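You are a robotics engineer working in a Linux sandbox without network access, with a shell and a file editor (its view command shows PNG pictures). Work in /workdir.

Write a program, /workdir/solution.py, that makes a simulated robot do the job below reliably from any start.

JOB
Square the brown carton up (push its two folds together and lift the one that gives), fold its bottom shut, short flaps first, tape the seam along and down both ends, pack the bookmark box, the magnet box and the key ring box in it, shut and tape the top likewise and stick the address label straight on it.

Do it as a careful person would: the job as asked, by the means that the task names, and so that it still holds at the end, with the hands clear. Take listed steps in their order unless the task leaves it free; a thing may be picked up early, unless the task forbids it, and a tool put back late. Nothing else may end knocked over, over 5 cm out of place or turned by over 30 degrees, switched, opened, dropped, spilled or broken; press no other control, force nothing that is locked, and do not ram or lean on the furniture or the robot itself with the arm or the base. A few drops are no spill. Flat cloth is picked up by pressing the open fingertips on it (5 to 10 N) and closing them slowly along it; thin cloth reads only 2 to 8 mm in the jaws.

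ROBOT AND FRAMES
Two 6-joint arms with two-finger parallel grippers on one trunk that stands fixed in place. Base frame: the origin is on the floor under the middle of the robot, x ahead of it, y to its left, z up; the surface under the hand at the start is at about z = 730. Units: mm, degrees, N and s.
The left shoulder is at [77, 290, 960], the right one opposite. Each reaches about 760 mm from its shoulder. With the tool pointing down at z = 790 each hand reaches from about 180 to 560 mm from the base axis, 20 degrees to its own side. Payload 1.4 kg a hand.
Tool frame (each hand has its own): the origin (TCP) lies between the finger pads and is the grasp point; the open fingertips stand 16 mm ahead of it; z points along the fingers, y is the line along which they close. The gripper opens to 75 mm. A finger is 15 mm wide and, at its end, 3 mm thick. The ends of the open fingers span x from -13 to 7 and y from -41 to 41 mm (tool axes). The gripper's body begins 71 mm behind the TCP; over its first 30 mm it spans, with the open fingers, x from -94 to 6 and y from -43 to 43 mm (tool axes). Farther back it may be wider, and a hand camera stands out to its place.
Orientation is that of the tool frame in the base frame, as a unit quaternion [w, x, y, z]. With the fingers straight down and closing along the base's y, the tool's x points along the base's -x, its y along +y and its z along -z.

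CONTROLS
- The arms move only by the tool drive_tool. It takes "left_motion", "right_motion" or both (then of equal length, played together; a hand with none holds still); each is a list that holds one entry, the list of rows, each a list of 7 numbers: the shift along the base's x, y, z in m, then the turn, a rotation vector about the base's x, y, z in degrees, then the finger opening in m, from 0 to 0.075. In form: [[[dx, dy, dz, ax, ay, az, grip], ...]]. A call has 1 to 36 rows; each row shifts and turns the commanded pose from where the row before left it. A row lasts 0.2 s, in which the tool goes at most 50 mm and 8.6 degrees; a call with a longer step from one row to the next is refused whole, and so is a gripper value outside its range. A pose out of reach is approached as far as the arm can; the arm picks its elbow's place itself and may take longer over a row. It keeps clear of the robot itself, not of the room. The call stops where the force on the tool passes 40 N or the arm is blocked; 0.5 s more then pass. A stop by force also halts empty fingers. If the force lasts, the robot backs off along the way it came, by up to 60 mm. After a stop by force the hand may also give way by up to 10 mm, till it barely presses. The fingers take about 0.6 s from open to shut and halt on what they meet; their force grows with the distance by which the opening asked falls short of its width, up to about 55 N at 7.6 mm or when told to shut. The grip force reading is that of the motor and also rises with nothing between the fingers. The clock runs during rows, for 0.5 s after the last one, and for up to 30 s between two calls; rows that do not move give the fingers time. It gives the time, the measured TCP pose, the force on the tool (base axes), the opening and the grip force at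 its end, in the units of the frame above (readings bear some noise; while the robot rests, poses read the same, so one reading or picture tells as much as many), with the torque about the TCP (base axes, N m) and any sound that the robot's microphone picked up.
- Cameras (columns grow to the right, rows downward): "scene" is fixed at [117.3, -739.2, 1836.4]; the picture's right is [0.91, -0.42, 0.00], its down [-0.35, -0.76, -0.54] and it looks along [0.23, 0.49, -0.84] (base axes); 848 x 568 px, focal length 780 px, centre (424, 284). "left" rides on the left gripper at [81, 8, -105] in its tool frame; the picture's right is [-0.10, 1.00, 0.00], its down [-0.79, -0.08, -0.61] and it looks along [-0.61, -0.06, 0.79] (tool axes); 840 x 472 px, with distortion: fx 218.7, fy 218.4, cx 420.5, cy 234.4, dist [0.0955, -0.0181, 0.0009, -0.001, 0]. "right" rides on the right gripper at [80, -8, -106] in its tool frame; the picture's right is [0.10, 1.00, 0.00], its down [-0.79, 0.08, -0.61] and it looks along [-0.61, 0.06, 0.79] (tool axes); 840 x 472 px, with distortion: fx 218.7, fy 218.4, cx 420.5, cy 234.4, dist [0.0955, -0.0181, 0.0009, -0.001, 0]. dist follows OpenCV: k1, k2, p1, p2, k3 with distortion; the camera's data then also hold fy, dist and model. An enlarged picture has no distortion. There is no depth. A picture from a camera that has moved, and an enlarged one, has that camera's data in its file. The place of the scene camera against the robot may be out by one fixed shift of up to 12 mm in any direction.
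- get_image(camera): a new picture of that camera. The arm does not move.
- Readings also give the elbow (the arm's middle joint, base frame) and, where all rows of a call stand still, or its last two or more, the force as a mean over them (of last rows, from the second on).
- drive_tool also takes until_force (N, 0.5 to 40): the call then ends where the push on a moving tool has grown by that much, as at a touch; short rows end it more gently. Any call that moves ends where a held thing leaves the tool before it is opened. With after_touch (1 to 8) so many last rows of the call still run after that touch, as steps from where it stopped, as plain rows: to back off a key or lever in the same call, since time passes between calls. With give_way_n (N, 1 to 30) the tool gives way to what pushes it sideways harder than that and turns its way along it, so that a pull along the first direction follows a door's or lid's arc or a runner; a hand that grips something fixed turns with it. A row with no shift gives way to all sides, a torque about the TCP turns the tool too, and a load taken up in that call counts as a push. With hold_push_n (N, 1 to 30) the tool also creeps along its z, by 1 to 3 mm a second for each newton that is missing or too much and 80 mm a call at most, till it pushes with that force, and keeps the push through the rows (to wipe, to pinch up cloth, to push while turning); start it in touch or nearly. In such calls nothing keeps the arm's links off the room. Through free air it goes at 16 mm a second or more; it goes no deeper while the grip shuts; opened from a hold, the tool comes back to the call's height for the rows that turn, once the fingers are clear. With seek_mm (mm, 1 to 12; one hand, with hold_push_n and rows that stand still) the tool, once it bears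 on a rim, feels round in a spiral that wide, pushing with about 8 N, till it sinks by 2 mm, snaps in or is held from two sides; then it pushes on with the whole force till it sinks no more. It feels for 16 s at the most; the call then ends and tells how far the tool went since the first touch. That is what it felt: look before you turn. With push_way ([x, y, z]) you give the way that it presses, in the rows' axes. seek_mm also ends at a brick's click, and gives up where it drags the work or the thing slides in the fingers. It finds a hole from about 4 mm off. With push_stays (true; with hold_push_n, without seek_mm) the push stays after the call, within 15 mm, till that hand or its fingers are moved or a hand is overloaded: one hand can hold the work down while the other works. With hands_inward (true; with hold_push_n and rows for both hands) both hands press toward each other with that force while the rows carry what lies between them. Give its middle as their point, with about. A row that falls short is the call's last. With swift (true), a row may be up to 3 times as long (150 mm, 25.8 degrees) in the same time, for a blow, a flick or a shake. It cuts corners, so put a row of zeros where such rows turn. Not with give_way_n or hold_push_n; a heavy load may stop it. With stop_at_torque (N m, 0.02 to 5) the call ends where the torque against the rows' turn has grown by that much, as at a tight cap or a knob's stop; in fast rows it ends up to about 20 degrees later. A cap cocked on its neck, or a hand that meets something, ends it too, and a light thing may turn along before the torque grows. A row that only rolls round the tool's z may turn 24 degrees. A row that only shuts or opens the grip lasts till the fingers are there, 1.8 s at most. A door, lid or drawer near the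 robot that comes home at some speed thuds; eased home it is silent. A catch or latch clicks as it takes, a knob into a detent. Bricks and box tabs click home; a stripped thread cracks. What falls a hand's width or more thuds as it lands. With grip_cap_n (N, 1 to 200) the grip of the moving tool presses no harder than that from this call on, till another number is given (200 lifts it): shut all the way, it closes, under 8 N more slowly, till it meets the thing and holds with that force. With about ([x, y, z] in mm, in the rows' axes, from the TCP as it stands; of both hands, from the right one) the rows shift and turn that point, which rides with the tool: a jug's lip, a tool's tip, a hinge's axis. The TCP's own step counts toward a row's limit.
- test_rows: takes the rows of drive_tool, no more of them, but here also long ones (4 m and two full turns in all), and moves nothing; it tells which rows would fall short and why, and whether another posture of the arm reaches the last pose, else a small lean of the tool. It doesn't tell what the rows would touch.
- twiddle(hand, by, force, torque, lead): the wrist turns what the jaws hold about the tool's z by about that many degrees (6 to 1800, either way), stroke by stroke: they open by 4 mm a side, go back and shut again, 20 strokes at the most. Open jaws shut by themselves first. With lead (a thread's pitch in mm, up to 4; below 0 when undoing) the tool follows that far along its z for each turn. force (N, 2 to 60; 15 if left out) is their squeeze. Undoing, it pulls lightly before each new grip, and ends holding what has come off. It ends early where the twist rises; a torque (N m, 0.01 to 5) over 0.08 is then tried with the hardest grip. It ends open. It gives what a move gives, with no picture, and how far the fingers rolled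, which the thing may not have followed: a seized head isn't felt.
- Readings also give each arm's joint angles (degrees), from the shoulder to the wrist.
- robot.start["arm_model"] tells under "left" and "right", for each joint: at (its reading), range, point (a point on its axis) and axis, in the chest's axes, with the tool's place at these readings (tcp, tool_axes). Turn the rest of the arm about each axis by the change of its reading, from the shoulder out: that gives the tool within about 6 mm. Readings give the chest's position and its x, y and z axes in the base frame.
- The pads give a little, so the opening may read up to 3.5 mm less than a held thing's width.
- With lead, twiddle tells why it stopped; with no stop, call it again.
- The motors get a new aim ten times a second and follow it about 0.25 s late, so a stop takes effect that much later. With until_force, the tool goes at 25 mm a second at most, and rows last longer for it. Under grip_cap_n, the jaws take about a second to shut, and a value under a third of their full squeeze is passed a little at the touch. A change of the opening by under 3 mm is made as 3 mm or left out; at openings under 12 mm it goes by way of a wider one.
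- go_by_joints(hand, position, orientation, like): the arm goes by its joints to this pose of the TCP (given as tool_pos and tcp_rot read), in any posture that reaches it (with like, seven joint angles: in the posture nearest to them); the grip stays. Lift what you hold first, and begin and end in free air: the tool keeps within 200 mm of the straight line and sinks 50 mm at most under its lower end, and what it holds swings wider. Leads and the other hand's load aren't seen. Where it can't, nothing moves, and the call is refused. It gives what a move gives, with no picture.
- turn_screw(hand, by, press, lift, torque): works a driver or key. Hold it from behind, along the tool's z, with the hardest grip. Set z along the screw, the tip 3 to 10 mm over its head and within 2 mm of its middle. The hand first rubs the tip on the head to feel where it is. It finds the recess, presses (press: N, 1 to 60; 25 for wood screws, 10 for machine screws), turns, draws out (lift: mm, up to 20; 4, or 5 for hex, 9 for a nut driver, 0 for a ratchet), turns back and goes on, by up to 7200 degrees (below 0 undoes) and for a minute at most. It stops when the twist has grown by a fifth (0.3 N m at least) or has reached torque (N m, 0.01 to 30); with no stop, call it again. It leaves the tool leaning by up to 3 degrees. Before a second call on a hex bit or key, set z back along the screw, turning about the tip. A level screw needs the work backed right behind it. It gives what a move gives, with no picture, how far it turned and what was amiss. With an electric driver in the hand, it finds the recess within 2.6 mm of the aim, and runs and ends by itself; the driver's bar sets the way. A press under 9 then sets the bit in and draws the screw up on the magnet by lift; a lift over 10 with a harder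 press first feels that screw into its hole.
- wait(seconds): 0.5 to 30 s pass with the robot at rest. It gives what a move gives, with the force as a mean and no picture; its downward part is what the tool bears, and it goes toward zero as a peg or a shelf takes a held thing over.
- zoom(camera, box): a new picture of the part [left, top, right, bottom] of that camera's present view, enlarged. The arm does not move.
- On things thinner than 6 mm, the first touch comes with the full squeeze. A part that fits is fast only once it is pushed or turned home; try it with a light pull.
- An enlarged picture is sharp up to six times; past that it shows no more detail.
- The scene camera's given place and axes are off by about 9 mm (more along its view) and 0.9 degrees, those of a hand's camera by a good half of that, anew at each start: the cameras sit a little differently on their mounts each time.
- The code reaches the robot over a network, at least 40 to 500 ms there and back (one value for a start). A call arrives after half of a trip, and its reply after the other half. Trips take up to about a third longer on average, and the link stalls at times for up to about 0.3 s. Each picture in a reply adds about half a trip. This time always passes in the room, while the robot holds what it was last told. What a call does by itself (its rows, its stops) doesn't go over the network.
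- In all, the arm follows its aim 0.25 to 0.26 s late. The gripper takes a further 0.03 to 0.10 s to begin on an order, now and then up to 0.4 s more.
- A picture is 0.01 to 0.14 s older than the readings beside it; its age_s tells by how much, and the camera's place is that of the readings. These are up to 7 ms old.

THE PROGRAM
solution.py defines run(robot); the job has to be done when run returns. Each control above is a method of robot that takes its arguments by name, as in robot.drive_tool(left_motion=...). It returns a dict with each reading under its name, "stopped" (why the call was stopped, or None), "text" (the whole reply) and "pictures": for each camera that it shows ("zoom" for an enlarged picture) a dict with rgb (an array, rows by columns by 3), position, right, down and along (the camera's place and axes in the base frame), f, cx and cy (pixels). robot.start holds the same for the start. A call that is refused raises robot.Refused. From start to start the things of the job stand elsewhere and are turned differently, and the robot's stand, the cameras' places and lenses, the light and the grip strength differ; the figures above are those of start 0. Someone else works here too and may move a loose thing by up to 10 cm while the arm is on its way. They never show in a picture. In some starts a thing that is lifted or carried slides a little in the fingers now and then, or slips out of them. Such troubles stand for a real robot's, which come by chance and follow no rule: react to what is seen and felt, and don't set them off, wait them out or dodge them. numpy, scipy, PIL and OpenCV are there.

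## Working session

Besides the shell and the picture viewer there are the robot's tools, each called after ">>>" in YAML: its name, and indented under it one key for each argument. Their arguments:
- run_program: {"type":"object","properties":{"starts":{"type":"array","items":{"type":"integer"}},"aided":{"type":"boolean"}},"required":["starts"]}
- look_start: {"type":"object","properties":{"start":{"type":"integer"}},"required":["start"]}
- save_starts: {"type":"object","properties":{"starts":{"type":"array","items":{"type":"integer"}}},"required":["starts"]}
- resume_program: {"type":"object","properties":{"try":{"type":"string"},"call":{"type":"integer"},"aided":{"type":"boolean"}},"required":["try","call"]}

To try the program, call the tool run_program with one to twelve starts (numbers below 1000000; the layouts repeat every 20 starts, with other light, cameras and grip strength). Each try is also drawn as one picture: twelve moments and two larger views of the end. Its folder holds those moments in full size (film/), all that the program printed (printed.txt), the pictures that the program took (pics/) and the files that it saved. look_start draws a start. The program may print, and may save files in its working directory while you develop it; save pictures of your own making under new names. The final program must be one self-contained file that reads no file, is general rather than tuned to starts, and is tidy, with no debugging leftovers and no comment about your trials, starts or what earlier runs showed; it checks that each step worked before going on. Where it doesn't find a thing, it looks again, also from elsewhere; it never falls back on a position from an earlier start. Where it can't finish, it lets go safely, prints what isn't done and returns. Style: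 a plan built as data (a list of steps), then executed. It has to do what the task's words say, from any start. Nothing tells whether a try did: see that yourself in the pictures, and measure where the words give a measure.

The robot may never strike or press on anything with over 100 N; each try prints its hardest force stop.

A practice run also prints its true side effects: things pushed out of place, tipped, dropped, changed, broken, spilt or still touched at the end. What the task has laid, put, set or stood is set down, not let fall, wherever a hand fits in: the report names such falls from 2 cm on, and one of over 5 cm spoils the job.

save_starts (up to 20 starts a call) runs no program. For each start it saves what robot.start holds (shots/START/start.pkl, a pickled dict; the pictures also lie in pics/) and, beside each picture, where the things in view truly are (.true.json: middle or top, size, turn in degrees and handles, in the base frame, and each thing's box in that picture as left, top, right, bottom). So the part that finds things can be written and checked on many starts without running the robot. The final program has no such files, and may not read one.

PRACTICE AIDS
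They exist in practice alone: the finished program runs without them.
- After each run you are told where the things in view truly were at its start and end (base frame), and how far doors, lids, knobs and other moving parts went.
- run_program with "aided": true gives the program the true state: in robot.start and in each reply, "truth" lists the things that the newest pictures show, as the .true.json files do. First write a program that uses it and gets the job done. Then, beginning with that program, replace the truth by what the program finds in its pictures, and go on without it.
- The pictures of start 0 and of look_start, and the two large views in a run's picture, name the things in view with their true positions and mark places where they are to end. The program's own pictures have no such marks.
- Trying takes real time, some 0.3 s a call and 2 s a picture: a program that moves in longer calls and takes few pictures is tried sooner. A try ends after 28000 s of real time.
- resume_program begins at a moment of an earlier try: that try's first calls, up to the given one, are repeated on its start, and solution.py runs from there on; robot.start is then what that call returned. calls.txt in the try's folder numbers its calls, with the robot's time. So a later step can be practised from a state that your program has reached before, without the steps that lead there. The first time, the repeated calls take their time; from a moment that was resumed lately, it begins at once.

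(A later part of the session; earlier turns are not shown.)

```bash
cd /workdir/dev && cat > p1.py <<'E'
from why import *
job=obj('085_start2','load099'); job.rig.robot=Mock(upgrade(job)); arm=job.rig[RIGHT]
def test(name,across,along,end,lean,tilt,off,rise,carton,ups=(4,)):
    size=BOXES[name][0]; box=Box(vec(350,0,730+size[2]/2),np.eye(3),size)
    held=box.seen_from(box_aim(box,Grasp(tilt,off-along*end,0,0)).up(rise)); o={}
    for up in ups:
        b=Box(carton.at(across,along,CARTON_FLOOR+size[2]/2+size[1]/2*abs(cos_sin(lean)[1])+up),carton.rotation@ry(-lean)@rz(90*end),size)
        a=held.aim_for(b,size[1]+10); q,m=arm.solve(a); own=balls(RIGHT,arm.model.links(q),a.grip)
        walls=[p for k,p in enumerate(carton.blocks()) if k%3<2]
        g=gaps(own[:,:3],stacked(walls)).min(0)-own[:,3]; o['J']=min(o.get('J',99),round(m))
        for i in range(len(own)):
            p=part(i,len(own)); o[p]=min(o.get(p,99),round(g[i]))
    return {k:v for k,v in o.items() if v<40}
base=replace(job.carton,shear=90.,flaps=(0.,)*4)
for c in (base,base.placed(vec(440,-160,0),5),base.placed(vec(360,-240,0),25)):
    print(c.centre)
    for lean,ac in ((0,-32),(-3,-34),(3,-28)): print(' book',lean,ac,test('bookmark box',ac,0,1,lean,15,27,2,c))
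    for lean in (12,15,18,21):
        print(' mag',lean,test('magnet box',38,-48,-1,lean,15,27,7,c),' key',test('key ring box',38,60,1,lean,15,27,5,c))
for tilt,off in ((10,20),(10,14),(15,22),(20,30),(20,36),(5,8),(0,0)): print(tilt,off,test('bookmark box',-32,0,1,0,tilt,off,2,base),test('magnet box',38,-48,-1,18,tilt,off,7,base))
E
python3 p1.py
```

```text
[ 398.6 -201.2  782.7]
 book 0 -32 {'J': 36, 'finger': -2, 'body': 2, 'cam': 5, 'wrist': 17}
 book -3 -34 {'J': 35, 'finger': 0, 'body': 5, 'cam': 5, 'wrist': 15}
 book 3 -28 {'J': 36, 'finger': -2, 'body': 0, 'cam': 5, 'wrist': 13}
 mag 12 {'J': 30, 'finger': 2, 'body': 11, 'cam': 5, 'wrist': 9}  key {'J': 35, 'finger': 3, 'body': 11, 'cam': 5, 'wrist': 8}
 mag 15 {'J': 30, 'finger': 6, 'body': 11, 'cam': 5, 'wrist': 17}  key {'J': 35, 'finger': 7, 'body': 11, 'cam': 5, 'wrist': 16}
 mag 18 {'J': 30, 'finger': 7, 'body': 11, 'cam': 5, 'wrist': 25}  key {'J': 35, 'finger': 8, 'body': 11, 'cam': 5, 'wrist': 24}
 mag 21 {'J': 30, 'finger': 7, 'body': 11, 'cam': 5, 'wrist': 22}  key {'J': 35, 'finger': 8, 'body': 11, 'cam': 5, 'wrist': 21}
[ 440.  -160.   782.7]
 book 0 -32 {'finger': -2, 'body': 2, 'cam': 5, 'wrist': 17}
 book -3 -34 {'finger': 0, 'body': 5, 'cam': 5, 'wrist': 19}
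 book 3 -28 {'finger': -2, 'body': 0, 'cam': 5, 'wrist': 13}
 mag 12 {'J': 16, 'finger': 2, 'body': 11, 'cam': 5, 'wrist': 6}  key {'finger': 3, 'body': 11, 'cam': 5, 'wrist': 12}
 mag 15 {'J': 15, 'finger': 6, 'body': 11, 'cam': 5, 'wrist': 14}  key {'finger': 7, 'body': 11, 'cam': 5, 'wrist': 20}
 mag 18 {'J': 15, 'finger': 7, 'body': 11, 'cam': 5, 'wrist': 22}  key {'finger': 8, 'body': 11, 'cam': 5, 'wrist': 28}
 mag 21 {'J': 15, 'finger': 7, 'body': 11, 'cam': 5, 'wrist': 22}  key {'finger': 8, 'body': 11, 'cam': 5, 'wrist': 21}
[ 360.  -240.   782.7]
 book 0 -32 {'J': 19, 'finger': -2, 'body': 2, 'cam': 5, 'wrist': 17}
 book -3 -34 {'J': 19, 'finger': 0, 'body': 5, 'cam': 5, 'wrist': 14}
 book 3 -28 {'J': 18, 'finger': -2, 'body': 0, 'cam': 5, 'wrist': 13}
 mag 12 {'finger': 2, 'body': 11, 'cam': 5, 'wrist': 14}  key {'J': 20, 'finger': 3, 'body': 11, 'cam': 5, 'wrist': 5}
 mag 15 {'finger': 6, 'body': 11, 'cam': 5, 'wrist': 21}  key {'J': 20, 'finger': 7, 'body': 11, 'cam': 5, 'wrist': 13}
 mag 18 {'J': 37, 'finger': 7, 'body': 11, 'cam': 5, 'wrist': 30}  key {'J': 19, 'finger': 8, 'body': 11, 'cam': 5, 'wrist': 21}
 mag 21 {'J': 34, 'finger': 7, 'body': 11, 'cam': 5, 'wrist': 22}  key {'J': 19, 'finger': 8, 'body': 11, 'cam': 5, 'wrist': 21}
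10 20 {'J': 37, 'finger': -2, 'body': 2, 'cam': 6, 'wrist': 17} {'J': 32, 'finger': 7, 'body': 9, 'cam': 6, 'wrist': 25}
10 14 {'J': 36, 'finger': -2, 'body': 2, 'cam': 0, 'wrist': 17} {'J': 31, 'finger': 7, 'body': 15, 'cam': 0, 'wrist': 24}
15 22 {'J': 35, 'finger': -2, 'body': 2, 'cam': 0, 'wrist': 17} {'J': 29, 'finger': 7, 'body': 16, 'cam': 0, 'wrist': 24}
20 30 {'J': 34, 'finger': -2, 'body': 2, 'cam': 1, 'wrist': 17} {'J': 28, 'finger': 7, 'body': 17, 'cam': 1, 'wrist': 23}
20 36 {'J': 35, 'finger': -2, 'body': 2, 'cam': 7, 'wrist': 17} {'J': 29, 'finger': 7, 'body': 11, 'cam': 7, 'wrist': 23}
5 8 {'J': 37, 'finger': -2, 'body': 2, 'cam': 3, 'wrist': 17} {'J': 32, 'finger': 7, 'body': 13, 'cam': 3, 'wrist': 23}
0 0 {'J': 39, 'finger': -2, 'body': 2, 'cam': 4, 'wrist': 16} {'J': 33, 'finger': 7, 'body': 13, 'cam': 4, 'wrist': 21}
```

```bash
cd /workdir/dev && cat > p2.py <<'E'
from why import *
for n,name,tip,out in (('load099','bookmark box',vec(387,-177,749),12),('load105','magnet box',vec(443,-219,765),4)):
    job=obj('085_start2',n); job.rig.robot=Mock(upgrade(job)); arm=job.rig[RIGHT]; held=arm.cargo; c=job.carton
    a=held.aim_for(berthed(c,name,1,8),held.size[1]); q,m=arm.solve(a)
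    for d in (0,-2,-4,-6,-8):
        L=arm.model.links(q+vec(0,0,0,d,0,0)); t=L.tcp+L.rotation@TIP; w=L.points[4]; f=L.frames[3]
        e=c.at(81.7+out,((w-c.centre)@c.rotation)[1],131)
        print(name,d,t.round(),'wrist',((w-c.centre)@c.rotation).round(),'edge in f4',((e-w)@f).round())
E
python3 p2.py; python3 -c "
import cv2
a=cv2.imread('/workdir/runs/085_start2/film/11_999s.png')[60:300,170:470]; b=cv2.imread('/workdir/runs/085_start2/film/06_329s.png')[0:240,200:500]
import numpy as np
cv2.imwrite('/workdir/w/a.png',cv2.resize(np.hstack([a,b]),None,fx=2.2,fy=2.2,interpolation=cv2.INTER_CUBIC))"
```

```text
bookmark box 0 [ 355. -183.  744.] wrist [-12.  26. 148.] edge in f4 [  5. -13. 106.]
bookmark box -2 [ 363. -180.  743.] wrist [ -9.  27. 147.] edge in f4 [  9. -12. 103.]
bookmark box -4 [ 372. -177.  742.] wrist [ -7.  27. 147.] edge in f4 [ 13. -12. 100.]
bookmark box -6 [ 380. -173.  742.] wrist [ -4.  27. 147.] edge in f4 [ 16. -12.  97.]
bookmark box -8 [ 389. -170.  742.] wrist [ -2.  28. 147.] edge in f4 [ 19. -11.  94.]
magnet box 0 [ 437. -222.  745.] wrist [  7. -26. 149.] edge in f4 [29.  4. 75.]
magnet box -2 [ 446. -220.  746.] wrist [ 10. -27. 149.] edge in f4 [32.  3. 71.]
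magnet box -4 [ 455. -218.  748.] wrist [ 13. -27. 150.] edge in f4 [34.  3. 67.]
magnet box -6 [ 463. -216.  750.] wrist [ 15. -27. 150.] edge in f4 [36.  3. 63.]
magnet box -8 [ 472. -214.  753.] wrist [ 17. -27. 151.] edge in f4 [39.  3. 60.]
```

View /workdir/w/a.png

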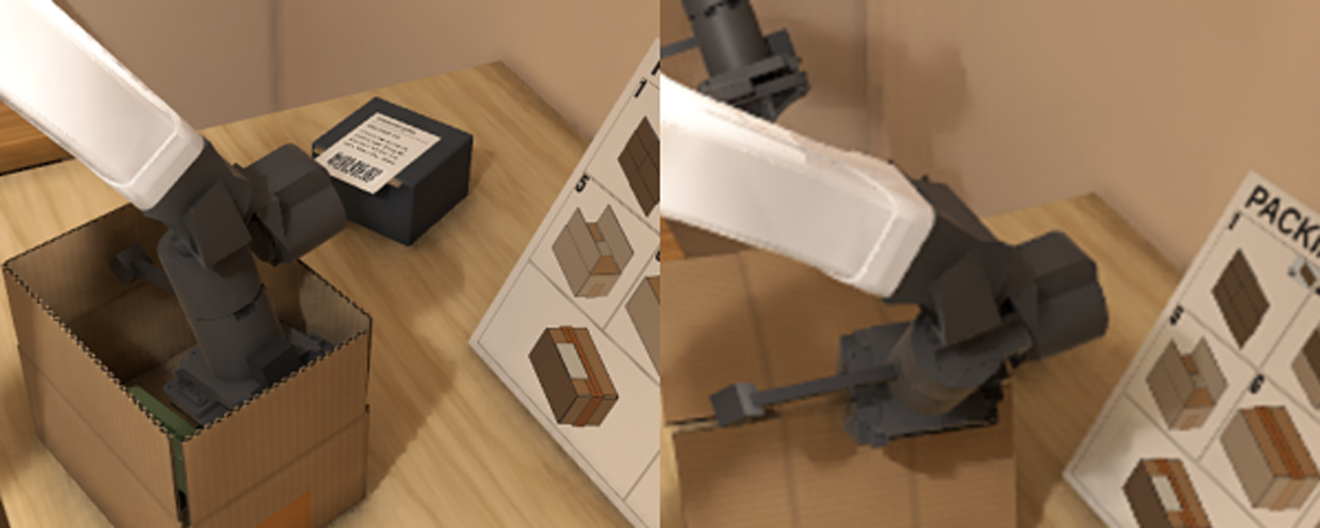

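```bash
cd /workdir/dev && cat > e1.py <<'E'
from ed import sub
sub('l','''Berth = namedtuple("Berth", "across along end")
Berth.__doc__ = "A box's place on the carton's floor, and the end of the carton that the fingers lean to."
BERTHS = {"bookmark box": Berth(-37, 0, 1), "magnet box": Berth(32, -48, -1), "key ring box": Berth(32, 60, 1)}
CARTON_FLOOR = -47
''','''Berth = namedtuple("Berth", "across along end lean")
Berth.__doc__ = """A box's place on the carton's floor, the end of the carton that the fingers point to, and
their lean across it, which keeps the wrist off the far flap."""
BERTHS = {"bookmark box": Berth(-32, 0, 1, -2), "magnet box": Berth(38, -45, -1, 14), "key ring box": Berth(38, 58, 1, 14)}
CARTON_FLOOR = -47
''')
sub('l','''    return Grasp(15, 27 - berth.along * berth.end, 0, 0)


def berthed(carton, name, up=0, lean=0):
    """A box in its berth, or above it and nearer the carton's middle."""
    berth, size = BERTHS[name], BOXES[name][0]
    across = berth.across * np.interp(up, (30, 100), (1, 0.4))
    rotation = carton.rotation @ ry(-lean * np.sign(berth.across)) @ rz(90 * berth.end)
    return Box(carton.at(across, berth.along, CARTON_FLOOR + size[2] / 2 + size[1] / 2 * cos_sin(lean)[1] + up), rotation, size)
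''','''    return Grasp(15, 29 - berth.along * berth.end, 0, 0, BOXES[name][0][2] - 23)


def berthed(carton, name, up=0):
    """A box in its berth; or, leaning, above it and nearer the carton's middle."""
    berth, size = BERTHS[name], BOXES[name][0]
    across, lean = berth.across * np.interp(up, (40, 100), (1, 0.5)), berth.lean * (up > 0)
    height = CARTON_FLOOR + size[2] / 2 + size[1] / 2 * abs(cos_sin(lean)[1]) + up
    return Box(carton.at(across, berth.along, height), carton.rotation @ ry(-lean) @ rz(90 * berth.end), size)


def lies_in(carton, box):
    return bool((np.abs((box.centre - carton.centre) @ carton.rotation) < (75, 105, 35)).all())
''')
s=open('/workdir/fin/l_pack.py').read()
a=s.index('def pack('); b=s.index('def bring_before')
s=s[:a]+'''def lower_into_carton(job, name):
    """Takes the box that the right hand holds down into its berth, lets go of it and comes out again."""
    rig, arm = job.rig, job.rig[RIGHT]

    def over(up, grip=0.0):
        return {RIGHT: held.aim_for(berthed(job.carton, name, up), grip)}

    held = arm.cargo
    job.approach(CARTON, over(200), SIDES)
    job.sight_load(RIGHT, [RIGHT])
    held = arm.cargo
    rig.move(over(200))
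    rig.settle(RIGHT)
    if not rig.move(over(100), over(40), speed=5, touch=8):
        rig.settle(RIGHT)
        rig.move(over(3), speed=4, touch=6)
    height = arm.here().tcp[2] - over(1)[RIGHT].tcp[2]
    way_out = [up for up in (40, 100, 190) if up > height] or [200]
    if height > 36:
        rig.move(*map(over, way_out), speed=14)
        raise Trouble(f"something stopped the {name} on its way into the carton")
    job.leave(RIGHT, berthed(job.carton, name))
    opening = held.size[1] + 9
    rig.grip([RIGHT], opening)
    rig.move(*(over(up, opening) for up in way_out), speed=14, loose=True)


def pack(job, name):
    if not lies_in(job.carton, job.things[name]):
        hand_over(job, name)
        job.park(LEFT)
        job.things[name] = facing_right_hand(job.things[name])
        pick_box(job, RIGHT, name, packing_grasp(name))
        lower_into_carton(job, name)
    if not job.glance(name, [RIGHT], ["z", "pitch"], {"x": 14, "y": 14}):
        job.find(name, RIGHT)
    if not lies_in(job.carton, job.things[name]):
        raise Trouble(f"the {name} is not in the carton")
    del job.things[name]


'''+s[b:]
open('/workdir/fin/l_pack.py','w').write(s)
sub('g','''Grasp = namedtuple("Grasp", "tilt offset flip lean")
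Grasp.__doc__ = "How a box is taken across its width: the tool's tilt and place along it, its heading, its lean across it."''',
'''Grasp = namedtuple("Grasp", "tilt offset flip lean rise", defaults=(0,))
Grasp.__doc__ = """How a box is taken across its width: the tool's tilt and place along it, its heading, its
lean across it, and how much higher than usual it stays."""''')
sub('g','''LEAN_LIFT * abs(grasp.lean)
    rotation''','''LEAN_LIFT * abs(grasp.lean) + grasp.rise
    rotation''')
E
python3 e1.py; ./T 085_start6 3 1 60; sed -n 1,200p ../fin/h_open.py
```

```text
== 3 square the carton up
  see carton p36 m0.82/2800 [282,-270,738] y-5 err[-1,1,2]~2 sh3 fl[0,0,0,0] 
#132 drag/m L[293,-156,767] F[0,0,1] g0 R[271,-386,768] F[-1,-1,0] g0 c[284,-271,736] w2 b:0,0,0,0
#135 drag/f L[293,-157,742] F[0,0,3] g0  >>  10: the force on the tool changed by as much as was asked
#136 drag/f R[271,-386,744] F[1,0,-1] g0 c[284,-272,737] w2 b:0,0,0,0 t:0,0,0,0 >>  8: the force on the tool changed by as much as was asked
#137 drag/m L[390,-142,738] F[-5,1,11] g0 d[0,18,-13] R[335,-366,743] F[-6,-1,12] g0 d[30,4,-6] c[361,-257,736] w2 b:0,0,0,0
#138 drag/m L[410,-134,739] F[0,-2,9] g0 d[-8,17,-13] R[379,-362,744] F[-5,-2,9] g0 d[19,3,-3] c[394,-250,736] w2 b:0,0,0,0
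#139 drag/m L[409,-134,739] F[0,-1,7] g0 R[379,-362,744] F[-3,0,10] g0 d[12,1,-3] 
#140 drag/m L[407,-136,785] F[-1,1,-1] g0 R[370,-364,787] F[0,1,-2] g0 
  see carton p38 m0.78/2800 [391,-251,738] y-8 err[-3,-1,2]~2 sh3 fl[0,0,0,0] 
  see carton p40 m0.82/2832 [392,-249,738] y-8 err[-3,1,2]~2 sh3 fl[0,0,0,0] 
#149 prise/m L[258,-164,745] F[0,0,0] g0 R[309,-440,746] F[-1,-1,1] g0 
#150 prise/f R[309,-440,732] F[0,-2,2] g0  >>  6: the force on the tool changed by as much as was asked
#151 prise/m R[309,-439,733] F[0,-1,-1] g0 
#152 prise/f L[258,-164,731] F[-2,2,1] g0  >>  7: the force on the tool changed by as much as was asked
#153 prise/m L[278,-166,737] F[-1,2,1] g0 c[396,-251,736] w2 b:0,0,0,0
#154 prise/m L[273,-166,728] F[0,-1,24] g0 d[-11,3,-21] 
#155 prise/m R[307,-428,732] F[0,-6,5] g0 d[2,6,2] 
#156 prise/m R[310,-386,823] F[2,-1,0] g0 c[401,-248,736] w2 b:0,0,0,0
#157 prise/m R[305,-448,792] F[0,1,-2] g0 
#158 prise/m L[258,-164,778] F[1,0,-1] g0 
  see carton p42 m0.81/2896 [400,-247,738] y-7 err[-1,1,2]~2 sh3 fl[0,0,0,0] 
  see carton p44 m0.71/2976 [398,-248,738] y-7 err[-3,0,2]~2 sh3 fl[0,0,0,0] 
#166 drag/m L[369,-127,768] F[-1,2,1] g0 R[385,-363,769] F[0,0,0] g0 
#169 drag/f L[369,-130,740] F[1,0,2] g0  >>  10: the force on the tool changed by as much as was asked
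#170 drag/f R[384,-362,744] F[1,0,1] g0 c[401,-248,737] w2 b:0,0,0,0 t:0,0,0,-0 >>  8: the force on the tool changed by as much as was asked
#171 drag/m L[366,-131,738] F[1,2,6] g0 R[381,-363,744] F[2,0,12] g0 d[-17,1,-5] c[400,-248,737] w2 b:0,0,0,0
#172 drag/m L[364,-129,738] F[1,2,6] g0 R[380,-363,744] F[4,1,9] g0 d[-24,1,-4] c[400,-248,736] w2 b:0,0,0,0
#173 drag/m L[360,-129,738] F[0,2,8] g0 d[-15,7,-7] R[369,-364,744] F[1,0,8] g0 d[-22,1,-4] c[398,-248,736] w2 b:0,0,0,0
#174 drag/m L[360,-129,784] F[1,-1,0] g0 R[372,-364,787] F[0,0,-1] g0 
  see carton p46 m0.74/3056 [388,-248,738] y-9 err[-8,0,2]~8 sh3 fl[0,0,0,0] 
  see carton p48 m0.79/2832 [389,-246,738] y-8 err[-2,3,2]~2 sh3 fl[0,0,0,0] 
#182 prise/m L[256,-163,750] F[0,0,1] g0 R[304,-440,748] F[-1,0,1] g0 c[392,-249,736] w2 b:0,0,0,0
#185 prise/f R[306,-438,732] F[1,-1,2] g0  >>  6: the force on the tool changed by as much as was asked
#186 prise/m R[306,-438,732] F[0,-1,3] g0 
#187 prise/f L[256,-160,730] F[-1,-1,3] g0  >>  6: the force on the tool changed by as much as was asked
#188 prise/m L[276,-162,735] F[-1,2,0] g0 c[394,-250,736] w2 b:0,0,0,0
#189 prise/m L[273,-159,727] F[-1,-2,25] g0 d[-13,1,-21] 
#190 prise/m R[306,-435,731] F[-1,-9,10] g0 d[2,15,0] 
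#191 prise/m R[306,-388,822] F[0,0,-1] g0 c[398,-247,737] w2 b:1,0,0,1
#192 prise/m R[303,-449,791] F[-1,1,0] g0 
#193 prise/m L[256,-159,776] F[0,0,-1] g0 
  see carton p50 m0.81/2896 [396,-246,738] y-8 err[-1,1,1]~3 sh3 fl[0,0,0,0] 
  see carton p52 m0.76/2992 [395,-248,738] y-8 err[-3,-1,1]~3 sh3 fl[0,0,0,0] 
#201 drag/m L[367,-129,771] F[1,-1,0] g0 R[377,-363,768] F[1,0,0] g0 
#203 drag/f L[365,-128,740] F[0,0,4] g0 c[398,-247,736] w2 b:0,0,0,0 t:0,0,0,0 >>  10: the force on the tool changed by as much as was asked
#204 drag/f R[377,-362,744] F[0,-1,0] g0 c[398,-247,738] w2 b:0,0,0,0 t:0,0,0,0 >>  8: the force on the tool changed by as much as was asked
#205 drag/m L[364,-129,737] F[2,0,15] g0 d[-10,8,-12] R[376,-364,743] F[0,2,17] g0 d[-10,2,-5] c[398,-247,736] w2 b:0,0,0,0
#206 drag/m L[363,-129,737] F[1,3,12] g0 d[-14,9,-12] R[376,-364,744] F[2,1,16] g0 d[-14,2,-4] 
#207 drag/m L[362,-129,737] F[2,2,11] g0 d[-17,9,-12] R[374,-364,743] F[2,1,12] g0 d[-17,2,-4] c[397,-247,736] w2 b:0,0,0,0
#208 drag/m L[362,-131,786] F[3,-3,0] g0 R[371,-364,785] F[0,1,-1] g0 c[398,-247,736] w2 b:0,0,0,0
  see carton p54 m0.81/3152 [394,-247,738] y-8 err[-3,0,2]~2 sh3 fl[0,0,0,0] 
  see carton p56 m0.82/2832 [396,-246,738] y-8 err[-2,2,1]~2 sh3 fl[0,0,0,0] 
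#215 prise/m L[262,-164,747] F[0,1,0] g0 R[312,-440,745] F[-1,0,1] g0 c[398,-248,736] w2 b:0,0,0,0
#218 prise/f R[312,-438,732] F[1,0,3] g0  >>  6: the force on the tool changed by as much as was asked
#219 prise/m R[312,-438,732] F[0,-1,1] g0 
#220 prise/f L[263,-163,731] F[-1,2,-1] g0  >>  7: the force on the tool changed by as much as was asked
#221 prise/m L[282,-168,740] F[-2,2,1] g0 c[400,-248,736] w2 b:0,0,0,0
#222 prise/m L[275,-165,725] F[-4,0,22] g0 d[-13,7,-19] 
#223 prise/m R[312,-435,732] F[0,-9,10] g0 d[1,15,2] 


# ---------------------------------------------------------------- opening the flat carton and standing it up

LOOSE_SHEAR = 8.5  # from here on, pushing the folds together opens the carton
OPEN_SHEAR = 62  # about where a squared carton comes to rest
DRAG_FORCE = 8


def carton_ease(job, moments, places, floor):
    """The margin of some work on the carton, which meanwhile takes up these places."""
    least = job.rig.ease(moments, [CARTON], floor)
    for place in places:
        if least > floor:
            least = min(least, job.space(place, CARTON, overhang=25))
    return least


def between(a, b, count):
    """Places on the way from one place of a thing to another, which is the last."""
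    return [b.placed(a.centre + (b.centre - a.centre) * share, a.yaw + wrap(b.yaw - a.yaw) * share)
            for share in np.arange(1, count + 1) / count]


def swung(shear):
    """How far the lying carton's right fold has come from where it lay flat."""
    c, s = cos_sin(shear)
    return vec(0, 160 * (1 - c), 160 * s)


def best_tilt(job, moments, floor=-math.inf, tilts=(0, 12, 24, 36), enough=20):
    """How far a hand is best tilted forward for some moments on the carton, and the margin."""
    return best(tilts, lambda tilt, low: job.rig.ease(moments(tilt), [CARTON], max(low, floor)), enough)


def layer_hold(carton, tilt):
    """The fingertips before the open end, from where they go in to hold the lower layer down."""
    turn = rz(carton.yaw)
    return tip_at(carton.left_fold() + turn @ (-144, -125, 0), turn @ ry(-tilt) @ leaning(-90))


def hold_moments(carton, tilt):
    return [{LEFT: layer_hold(carton, tilt).moved(rz(carton.yaw) @ shift)} for shift in ((0, 0, 5), (0, 0, 50), (20, 0, 8))]


def hold_tilt(job, carton, floor=-math.inf):
    tilt, margin = best_tilt(job, partial(hold_moments, carton), floor, (27, 21, 15, 9), 6)
    return tilt, min(margin, tilt - 5)


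def fold_lift(carton, tilt):
    turn = rz(carton.yaw)
    return tip_at(carton.left_fold() + turn @ (-55, -392, 0), turn @ rx(22) @ leaning(0, tilt))


def lift_moments(carton, tilt):
    return [{RIGHT: fold_lift(carton, tilt).moved(shift)} for shift in ((0, 0, 12), (0, -12, 60), (0, 50, 95))]


def fold_stop(carton, tilt):
    turn = rz(carton.yaw)
    return tip_at(carton.left_fold() + turn @ (-0.4 * tilt, 10, 0), turn @ rx(-30) @ leaning(0, tilt))


def stop_moments(carton, tilt):
    return [{LEFT: fold_stop(carton, tilt).moved(shift)} for shift in ((0, 0, 0), (0, 25, 15), (0, 0, 70))]


def fold_push(carton, tilt, shear, shift=(0, 0, 0), press=0.0):
    """The right fold between the fingertips: the upper one lies on top, the lower one pushes."""
    c, s = cos_sin(max(shear, 50))
    place = vec(0, -382 + 20 + 16.7 * c / s, 6) + swung(shear) + shift
    turn = rz(carton.yaw)
    return tip_at(carton.left_fold() + turn @ place, turn @ rx(40) @ leaning(0, tilt), 26.0, TIP + (0, 13, 0)).pushing(-press * UP)


def push_moments(carton, tilt):
    return [{RIGHT: fold_push(carton, tilt, shear, shift)} for shear, shift in ((10, (0, -30, 5)), (122, (0, 0, 0)), (OPEN_SHEAR, (0, -30, 60)))]


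def opening_ease(job, carton, stand, floor):
    """The margin for opening the carton where it lies, and for raising it from there to where it is to stand."""
    tips = [layer_hold(carton, 0).point, fold_stop(carton, 0).point]
    least = min(-2 * job.things["table"].overhang(tips) - 10, job.space(carton, CARTON))
    if least > floor:
        least = min(least, hold_tilt(job, carton, floor)[1])
    for moments in (lift_moments, stop_moments, push_moments):
        if least > floor:
            least = min(least, best_tilt(job, partial(moments, carton), floor)[1])
    if least > floor:
        ways = raisings(carton.sheared(OPEN_SHEAR), stand, few=True)
        least = min(least, best(ways, lambda way, low: raising_ease(job, way, max(low, floor)), least)[1])
    return least


def drag_tip(carton, hand, depth, tilt, inward):
    point = (carton.at(depth, 80 * SIDE[hand], 52.7) if carton.upright
             else at_height(carton.at(0, 115 * SIDE[hand], depth), TABLE_Z + 7))
    return tip_at(point, leaning(-inward * SIDE[hand], tilt))


def drag(job, target):
    """Slides the flat or the shut carton over the table under two fingertips."""
    rig = job.rig

    def score(hand, touch, floor):
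        moments = [{hand: drag_tip(place, hand, *touch).up(up)} for place in (job.carton, target) for up in (5, 50)]
        return rig.ease(moments, [CARTON], floor)

    def tips(place, up=0):
        return {hand: drag_tip(place, hand, *touches[hand]).up(up) for hand in HANDS}

    options = nearest_first(both_ways(45, 2), (15, 0, 30, 40, -12), (10, 45, 80))
    touches = {hand: choose(options, partial(score, hand), "slide the carton", enough=15) for hand in HANDS}
    job.approach(CARTON, tips(job.carton, 50))
    rig.move(tips(job.carton, 30))
    rig.settle(*HANDS)
    level = {hand: rig.feel_down(hand, 45, 5).point[2] for hand in HANDS}

    def pressed(place):
        return {hand: aim.up(level[hand] - aim.point[2]).pushing(-DRAG_FORCE * UP) for hand, aim in tips(place).items()}

    rig.move(*map(pressed, [job.carton, *(slide_way(job, target) or [target])]), speed=10)
    for _ in range(2):
        for hand in HANDS:
            rig[hand].correct(0.9, UP)
        rig.move(pressed(target))
    for hand in HANDS:
        rig[hand].trim = np.zeros(6)
    job.carton = target if target.upright else target.sheared(FLAT_SHEAR)
    rig.move(tips(target), tips(target, 50))
    if not job.glance(CARTON, HANDS, spans={"x": 21, "y": 21}):
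        job.find(CARTON, RIGHT)


def slide_way(job, target):
    """Places on a free way for the carton, or None."""
    tight = min(6, *(job.space(place, CARTON, overhang=90) - 2 for place in (job.carton, target)))
    for back in (0, 25, 50):
        middle = between(job.carton, target, 2)[0].varied("x", -back)
        way = between(job.carton, middle, 3) + between(middle, target, 3)
        if all(job.space(place, CARTON, overhang=90) > tight for place in way):
            return way
    return None


def lay_ready(job):
    """Slides the flat carton to where both hands can open it, unless it lies there."""
    stand = next(standing_places(job, OPEN_SHEAR))

    def score(place, floor):
        least = opening_ease(job, place, stand, max(floor, -5))
        return least if least <= max(floor, -5) or slide_way(job, place) else -5

    for _ in range(3):
        margin = opening_ease(job, job.carton, stand, -5)
        if margin > (8 if job.carton.shear < LOOSE_SHEAR else -2):
            return
        spots = nearest_first(both_ways(8, 10), both_ways(20, 5), both_ways(4, 3))
        target = choose((job.carton.placed(vec(420 + x, -170 + y, 0), yaw) for x, y, yaw in spots), score,
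                        "open the carton", enough=18, least=-2)
        if margin > max(-2, opening_ease(job, target, stand, -5) - 4):
            return
        drag(job, target)


def prise(job):
    """Loosens the flat carton's creases by lifting its right fold a little."""
    rig = job.rig
    tilts = hold_tilt(job, job.carton)[0], best_tilt(job, partial(lift_moments, job.carton))[0]

    def above(height):
        return {LEFT: layer_hold(job.carton, tilts[0]).up(height), RIGHT: fold_lift(job.carton, tilts[1]).up(height)}

    job.approach(CARTON, above(50), ["shear"])
    turn = rz(job.carton.yaw)
    rig.move(above(15))
    rig.settle(*HANDS)
    lifter = rig.feel_down(RIGHT, 30).up(2)
    rig.move({RIGHT: lifter})
    holder = rig.feel_down(LEFT, 30)
    rig.move({LEFT: holder.up(7)}, {LEFT: holder.moved(turn @ (20, 0, 7))}, speed=4)
    rig.move({LEFT: holder.moved(turn @ (20, 0, 3)).pushing(-16 * UP)}, speed=4)
    lifter = lifter.moved(turn @ (-2, 18, 0))
    rig.move({RIGHT: lifter}, speed=3)
    rig.move(*({RIGHT: lifter.moved(turn @ (swung(shear) + (-4, 5, 0)))} for shear in range(5, 36, 5)), speed=6)
    rig.move(*({RIGHT: lifter.moved(turn @ (swung(shear) + (-4, 0, 0)))} for shear in range(30, 9, -5)),
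             {RIGHT: lifter.moved(turn @ (0, -20, 15))}, {RIGHT: lifter.moved(turn @ (0, -30, 60))}, speed=8)
    rig.move({LEFT: holder.moved(turn @ (20, 0, 7))}, {LEFT: holder.moved(turn @ (-5, 0, 7))}, {LEFT: holder.up(50)}, speed=8)
    job.carton = job.carton.sheared(9)
    if not job.glance(CARTON, HANDS, spans={"shear": 6}):
        job.find(CARTON, RIGHT, spans={"shear": 6})


def push_folds(job):
    """Pushes the two folds together, lifting the right one, and bends the carton past square."""
    rig = job.rig
    stop_tilt, tilt = (best_tilt(job, partial(moments, job.carton))[0] for moments in (stop_moments, push_moments))
    job.approach(CARTON, {LEFT: fold_stop(job.carton, stop_tilt).up(70),
                          RIGHT: fold_push(job.carton, tilt, job.carton.shear, (0, -30, 60))}, ["shear"])
```

```bash
cd /workdir/dev && ./T 085_start2 3 | cut -c1-135;  ./T 085_start7 3 | grep -v drag| cut -c1-135; sed -n 200,235p ../fin/h_open.py
```

```text
== 3 square the carton up
  see carton p36 m0.81/2784 [453,-208,738] y-11 err[-3,-2,2]~2 sh3 fl[0,0,0,0] 
#140 prise/m L[324,-117,748] F[0,0,1] g0 R[362,-397,743] F[-1,1,0] g0 
#143 prise/f R[362,-396,731] F[1,-2,3] g0  >>  6: the force on the tool changed by as much as was asked
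#144 prise/m R[363,-395,735] F[1,-1,0] g0 
#145 prise/f L[325,-115,731] F[0,-1,2] g0  >>  6: the force on the tool changed by as much as was asked
#146 prise/m L[343,-119,735] F[-1,3,1] g0 c[457,-206,736] w2 b:0,0,0,0
#147 prise/m L[340,-117,727] F[-6,1,28] g0 d[-21,6,-27] 
#148 prise/m R[362,-384,734] F[-1,-5,2] g0 
#149 prise/m R[367,-356,820] F[0,-3,0] g0 c[460,-192,780] w35 b:0,0,0,0
#150 prise/m R[358,-405,793] F[0,0,-1] g0 c[458,-206,747] w10 b:0,0,0,0
#151 prise/m L[323,-113,776] F[1,0,-1] g0 
  see carton p38 m0.83/2560 [455,-208,748] y-11 err[-3,-2,2]~3 sh11 fl[0,0,0,0] 
  see carton p40 m0.80/2416 [455,-205,748] y-10 err[-2,1,1]~3 sh10 fl[0,0,0,0] 
#158 push_folds/m L[485,-8,748] F[-1,0,1] g0 R[423,-399,761] F[-2,1,1] g26 
#161 push_folds/f L[483,-9,731] F[2,0,3] g0  >>  6: the force on the tool changed by as much as was asked
#162 push_folds/m L[483,-7,729] F[0,0,5] g0 
#163 push_folds/m R[426,-365,757] F[-2,1,1] g26 c[460,-194,748] w10 b:0,0,0,0 t:0,0,0,0 >>  10: the force on the tool changed by as muc
#164 push_folds/m R[427,-363,756] F[0,-4,-1] g26 c[460,-194,747] w10 b:0,0,0,0
#165 push_folds/m R[431,-355,786] F[1,-5,0] g27 c[462,-189,762] w21 b:0,0,0,0
#166 push_folds/m R[433,-341,813] F[1,-8,2] g27 d[-2,9,12] c[463,-181,776] w32 b:0,0,0,0
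#167 push_folds/m R[436,-318,842] F[0,-8,2] g27 d[-2,9,9] c[465,-170,790] w45 b:0,0,0,0
#168 push_folds/m R[440,-295,862] F[0,-7,4] g27 d[-1,7,10] c[466,-158,800] w57 b:0,0,0,0
#169 push_folds/m R[443,-265,879] F[1,-5,3] g28 c[468,-141,810] w71 b:0,0,0,0
#170 push_folds/m R[450,-229,888] F[0,0,0] g26 c[472,-120,814] w87 b:0,0,0,0 t:0,0,0,0 >>  4: the held thing left the tool
#171 push_folds/m R[448,-231,890] F[1,-1,0] g26 c[472,-122,815] w86 b:0,0,0,0
#172 push_folds/m R[447,-238,884] F[1,-4,13] g26 d[2,-11,-17] c[471,-124,814] w84 b:0,0,0,0
#173 push_folds/m L[485,1,741] F[0,0,-1] g0 c[471,-124,813] w84 b:0,0,0,0
#174 push_folds/m L[468,110,906] F[2,0,0] g0 
#175 push_folds/m R[453,-205,884] F[0,-2,12] g27 d[1,-12,-17] c[474,-106,813] w96 b:0,0,0,0
#176 push_folds/m R[459,-172,880] F[0,-1,2] g26 c[478,-86,810] w107 b:0,0,0,0 t:0,0,0,0 >>  4: the held thing left the tool
#177 push_folds/m R[460,-174,877] F[1,2,11] g26 d[-2,-14,-15] c[478,-84,810] w108 b:0,0,0,0
#178 push_folds/m R[463,-152,865] F[-1,1,6] g26 c[479,-75,803] w120 b:0,0,0,0
#179 push_folds/m R[456,-189,879] F[-1,2,9] g26 d[0,-13,-12] c[476,-93,810] w106 b:0,0,0,0
#180 push_folds/m R[447,-232,885] F[0,0,10] g26 d[2,-13,-14] c[472,-115,814] w90 b:0,0,0,0
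#181 push_folds/m R[440,-265,881] F[-3,-2,11] g26 d[3,-11,-13] c[468,-133,812] w77 b:0,0,0,0
#182 push_folds/m R[433,-326,867] F[-1,1,-1] g26 c[466,-147,800] w56 b:0,0,0,0
#183 push_folds/m L[469,109,943] F[-2,0,-1] g0 R[432,-330,923] F[1,0,-1] g26 
  see carton p41 m0.91/1376 [464,-153,803] y-10 err[-2,-5,3]~2 sh60 fl[0,0,0,0] 
== 3 done call 186 cpu 3
== 3 square the carton up
  see carton p34 m0.81/2896 [445,-173,737] y3 err[-3,-4,1]~2 sh3 fl[0,0,0,0] 
#117 prise/m L[296,-114,747] F[1,1,2] g0 R[400,-377,746] F[-1,1,0] g0 
#120 prise/f R[402,-377,730] F[1,-1,2] g0  >>  6: the force on the tool changed by as much as was asked
#121 prise/m R[404,-377,731] F[-1,0,1] g0 
#122 prise/f L[298,-116,730] F[0,-1,3] g0  >>  7: the force on the tool changed by as much as was asked
#123 prise/m L[317,-115,738] F[-2,2,0] g0 c[450,-169,736] w2 b:0,0,0,0
#124 prise/m L[309,-115,725] F[-2,-2,20] g0 d[-13,1,-21] 
#125 prise/m R[400,-359,731] F[2,-1,0] g0 c[451,-165,736] w2 b:0,0,0,0
#126 prise/m R[394,-327,821] F[-2,0,0] g0 c[452,-160,736] w2 b:0,0,0,0
#127 prise/m R[403,-388,789] F[0,0,0] g0 
#128 prise/m L[296,-116,777] F[0,0,0] g0 
  see carton p36 m0.81/2928 [447,-163,737] y1 err[-4,-3,1]~2 sh3 fl[0,0,0,0] 
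  see carton p38 m0.80/2864 [447,-163,737] y1 err[-4,-3,1]~2 sh3 fl[0,0,0,0] 
#136 prise/m L[302,-102,749] F[-1,0,1] g0 R[397,-366,745] F[-2,0,1] g0 
#139 prise/f R[395,-364,730] F[1,0,1] g0  >>  6: the force on the tool changed by as much as was asked
#140 prise/m R[394,-364,731] F[1,-1,0] g0 
#141 prise/f L[302,-98,730] F[0,-1,2] g0  >>  6: the force on the tool changed by as much as was asked
#142 prise/m L[322,-98,736] F[0,1,0] g0 c[453,-160,736] w2 b:0,0,0,0
#143 prise/m L[318,-96,727] F[-2,-1,25] g0 d[-18,2,-23] 
#144 prise/m R[391,-352,730] F[1,-4,2] g0 
#145 prise/m R[390,-324,817] F[2,-4,0] g0 c[453,-146,778] w34 b:0,0,0,0
#146 prise/m R[391,-377,789] F[1,0,-1] g0 c[453,-160,747] w9 b:0,0,0,0
#147 prise/m L[301,-97,775] F[0,-1,-1] g0 
  see carton p40 m0.83/2608 [449,-163,748] y-0 err[-4,-3,1]~3 sh10 fl[0,0,0,0] 
  see carton p42 m0.87/2128 [451,-163,747] y-1 err[-3,-4,1]~2 sh10 fl[0,0,0,0] 
#154 push_folds/m L[452,34,745] F[-1,-1,0] g0 R[448,-360,757] F[-2,1,0] g26 
#157 push_folds/f L[450,35,730] F[0,0,2] g0  >>  7: the force on the tool changed by as much as was asked
#158 push_folds/m L[450,35,729] F[3,1,5] g0 
#159 push_folds/m R[449,-327,757] F[-1,1,0] g26 c[454,-152,748] w10 b:0,0,0,0 t:0,0,0,0 >>  10: the force on the tool changed by as muc
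#160 push_folds/m R[451,-324,757] F[-1,-4,0] g26 c[456,-152,748] w10 b:0,0,0,0
#161 push_folds/m R[451,-316,787] F[1,-4,-1] g26 c[456,-147,762] w21 b:0,0,0,0
#162 push_folds/m R[452,-300,818] F[1,-6,2] g27 c[456,-139,778] w34 b:0,0,0,0
#163 push_folds/m R[451,-277,845] F[0,-4,2] g27 c[456,-128,792] w46 b:0,0,0,0
#164 push_folds/m R[450,-252,866] F[1,-4,1] g27 c[455,-114,802] w58 b:0,0,0,0
#165 push_folds/m R[448,-224,880] F[0,-5,2] g27 c[454,-98,810] w72 b:0,0,0,0
#166 push_folds/m R[448,-190,889] F[2,-3,1] g26 c[454,-79,814] w86 b:0,0,0,0
#167 push_folds/m R[448,-191,884] F[0,-3,14] g27 d[-2,-14,-15] 
#168 push_folds/m L[450,43,736] F[-1,0,0] g0 
#169 push_folds/m L[430,152,904] F[0,0,0] g0 c[454,-78,814] w86 b:0,0,0,0
#170 push_folds/m R[448,-158,883] F[1,0,12] g27 d[-2,-16,-14] c[454,-60,812] w99 b:0,0,0,0
#171 push_folds/m R[448,-132,875] F[2,1,7] g27 d[-1,-14,-12] c[454,-45,808] w110 b:0,0,0,0
#172 push_folds/m R[448,-112,869] F[-1,0,2] g26 c[454,-34,804] w118 b:0,0,0,0 t:0,0,0,0 >>  3: the held thing left the tool
#173 push_folds/m R[449,-111,866] F[2,1,5] g26 c[454,-32,803] w119 b:0,0,0,0
#174 push_folds/m R[448,-147,880] F[0,2,6] g26 c[454,-50,810] w106 b:0,0,0,0
#175 push_folds/m R[447,-191,886] F[1,-1,11] g26 d[-1,-12,-13] c[454,-72,814] w90 b:0,0,0,0
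#176 push_folds/m R[447,-224,881] F[-2,-3,9] g26 d[1,-9,-11] c[454,-90,812] w77 b:0,0,0,0
#177 push_folds/m R[449,-287,870] F[-1,1,0] g26 c[455,-108,802] w59 b:0,0,0,0
#178 push_folds/m L[429,153,943] F[-1,0,0] g0 R[448,-288,927] F[1,0,0] g26 
  see carton p43 m0.89/1056 [450,-116,804] y-0 err[-5,-7,2]~2 sh61 fl[0,0,0,0] 
== 3 done call 181 cpu 5
                          RIGHT: fold_push(job.carton, tilt, job.carton.shear, (0, -30, 60))}, ["shear"])
    carton, first = job.carton, max(job.carton.shear, 5)
    beside = fold_push(carton, tilt, first, (0, -30, 5))
    rig.move({LEFT: fold_stop(carton, stop_tilt).up(15), RIGHT: beside.up(15)}, {RIGHT: beside})
    rig.settle(*HANDS)
    stop = rig.feel_down(LEFT, 30)
    rig.move({LEFT: stop.pushing(-3 * UP)})
    if not rig.move({RIGHT: beside.moved(rz(carton.yaw) @ (0, 58, 0))}, speed=5, touch=6):
        raise Trouble("the carton's folds are not caught between the hands")
    carton = carton.placed(carton.centre + rz(carton.yaw) @ (0, (rig[RIGHT].aim.tcp - beside.tcp) @ rz(carton.yaw)[:, 1] - 38, 0), carton.yaw)
    fold, way = partial(fold_push, carton, tilt), []
    for shear in np.linspace(first, 88, 7):
        way.append({RIGHT: fold(shear, (0, np.interp(shear, (10, 30, 88), (13, 14, 5)), np.interp(shear, (10, 30), (4, 2))))})
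        rig.move(way[-1], speed=8, loose=True)
        if norm(rig[RIGHT].here().point - rig[RIGHT].aim.point) > 30:
            rig.move(*way[::-1], {RIGHT: beside}, speed=12, loose=True)
            raise Trouble("the carton's folds do not give")
    unloaded = rig[RIGHT].read("contact_force")[2]
    rig.move({RIGHT: fold(88, (0, 5, 0), 11)}, speed=5, loose=True)
    if rig[RIGHT].read("contact_force")[2] > unloaded + 5:
        rig.move({LEFT: stop.moved((0, 12, 5))}, speed=4)
        rig.move({LEFT: stop.moved((0, 25, 15))}, {LEFT: stop.moved((0, 25, 100))}, {LEFT: stop.moved((-20, 120, 170))})
        for shear, press in ((100, 10), (111, 8), (122, 6), (105, 8), (88, 9), (75, 8)):
            rig.move({RIGHT: fold(shear, (0, 5, 0), press)}, speed=8, loose=True)
    rig.move({RIGHT: fold(OPEN_SHEAR, (0, 0, 0), 4)}, {RIGHT: fold(OPEN_SHEAR - 6, (0, -16, 10))}, speed=8, loose=True)
    rig.move({RIGHT: fold(OPEN_SHEAR, (0, -30, 60)), LEFT: rig[LEFT].aim.up(40)}, loose=True)
    job.carton = carton.sheared(OPEN_SHEAR)


def square_up(job):
    if job.carton.shear < 40:
        for _ in range(4):
            lay_ready(job)
            if job.carton.shear >= LOOSE_SHEAR:
                break
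            prise(job)
```

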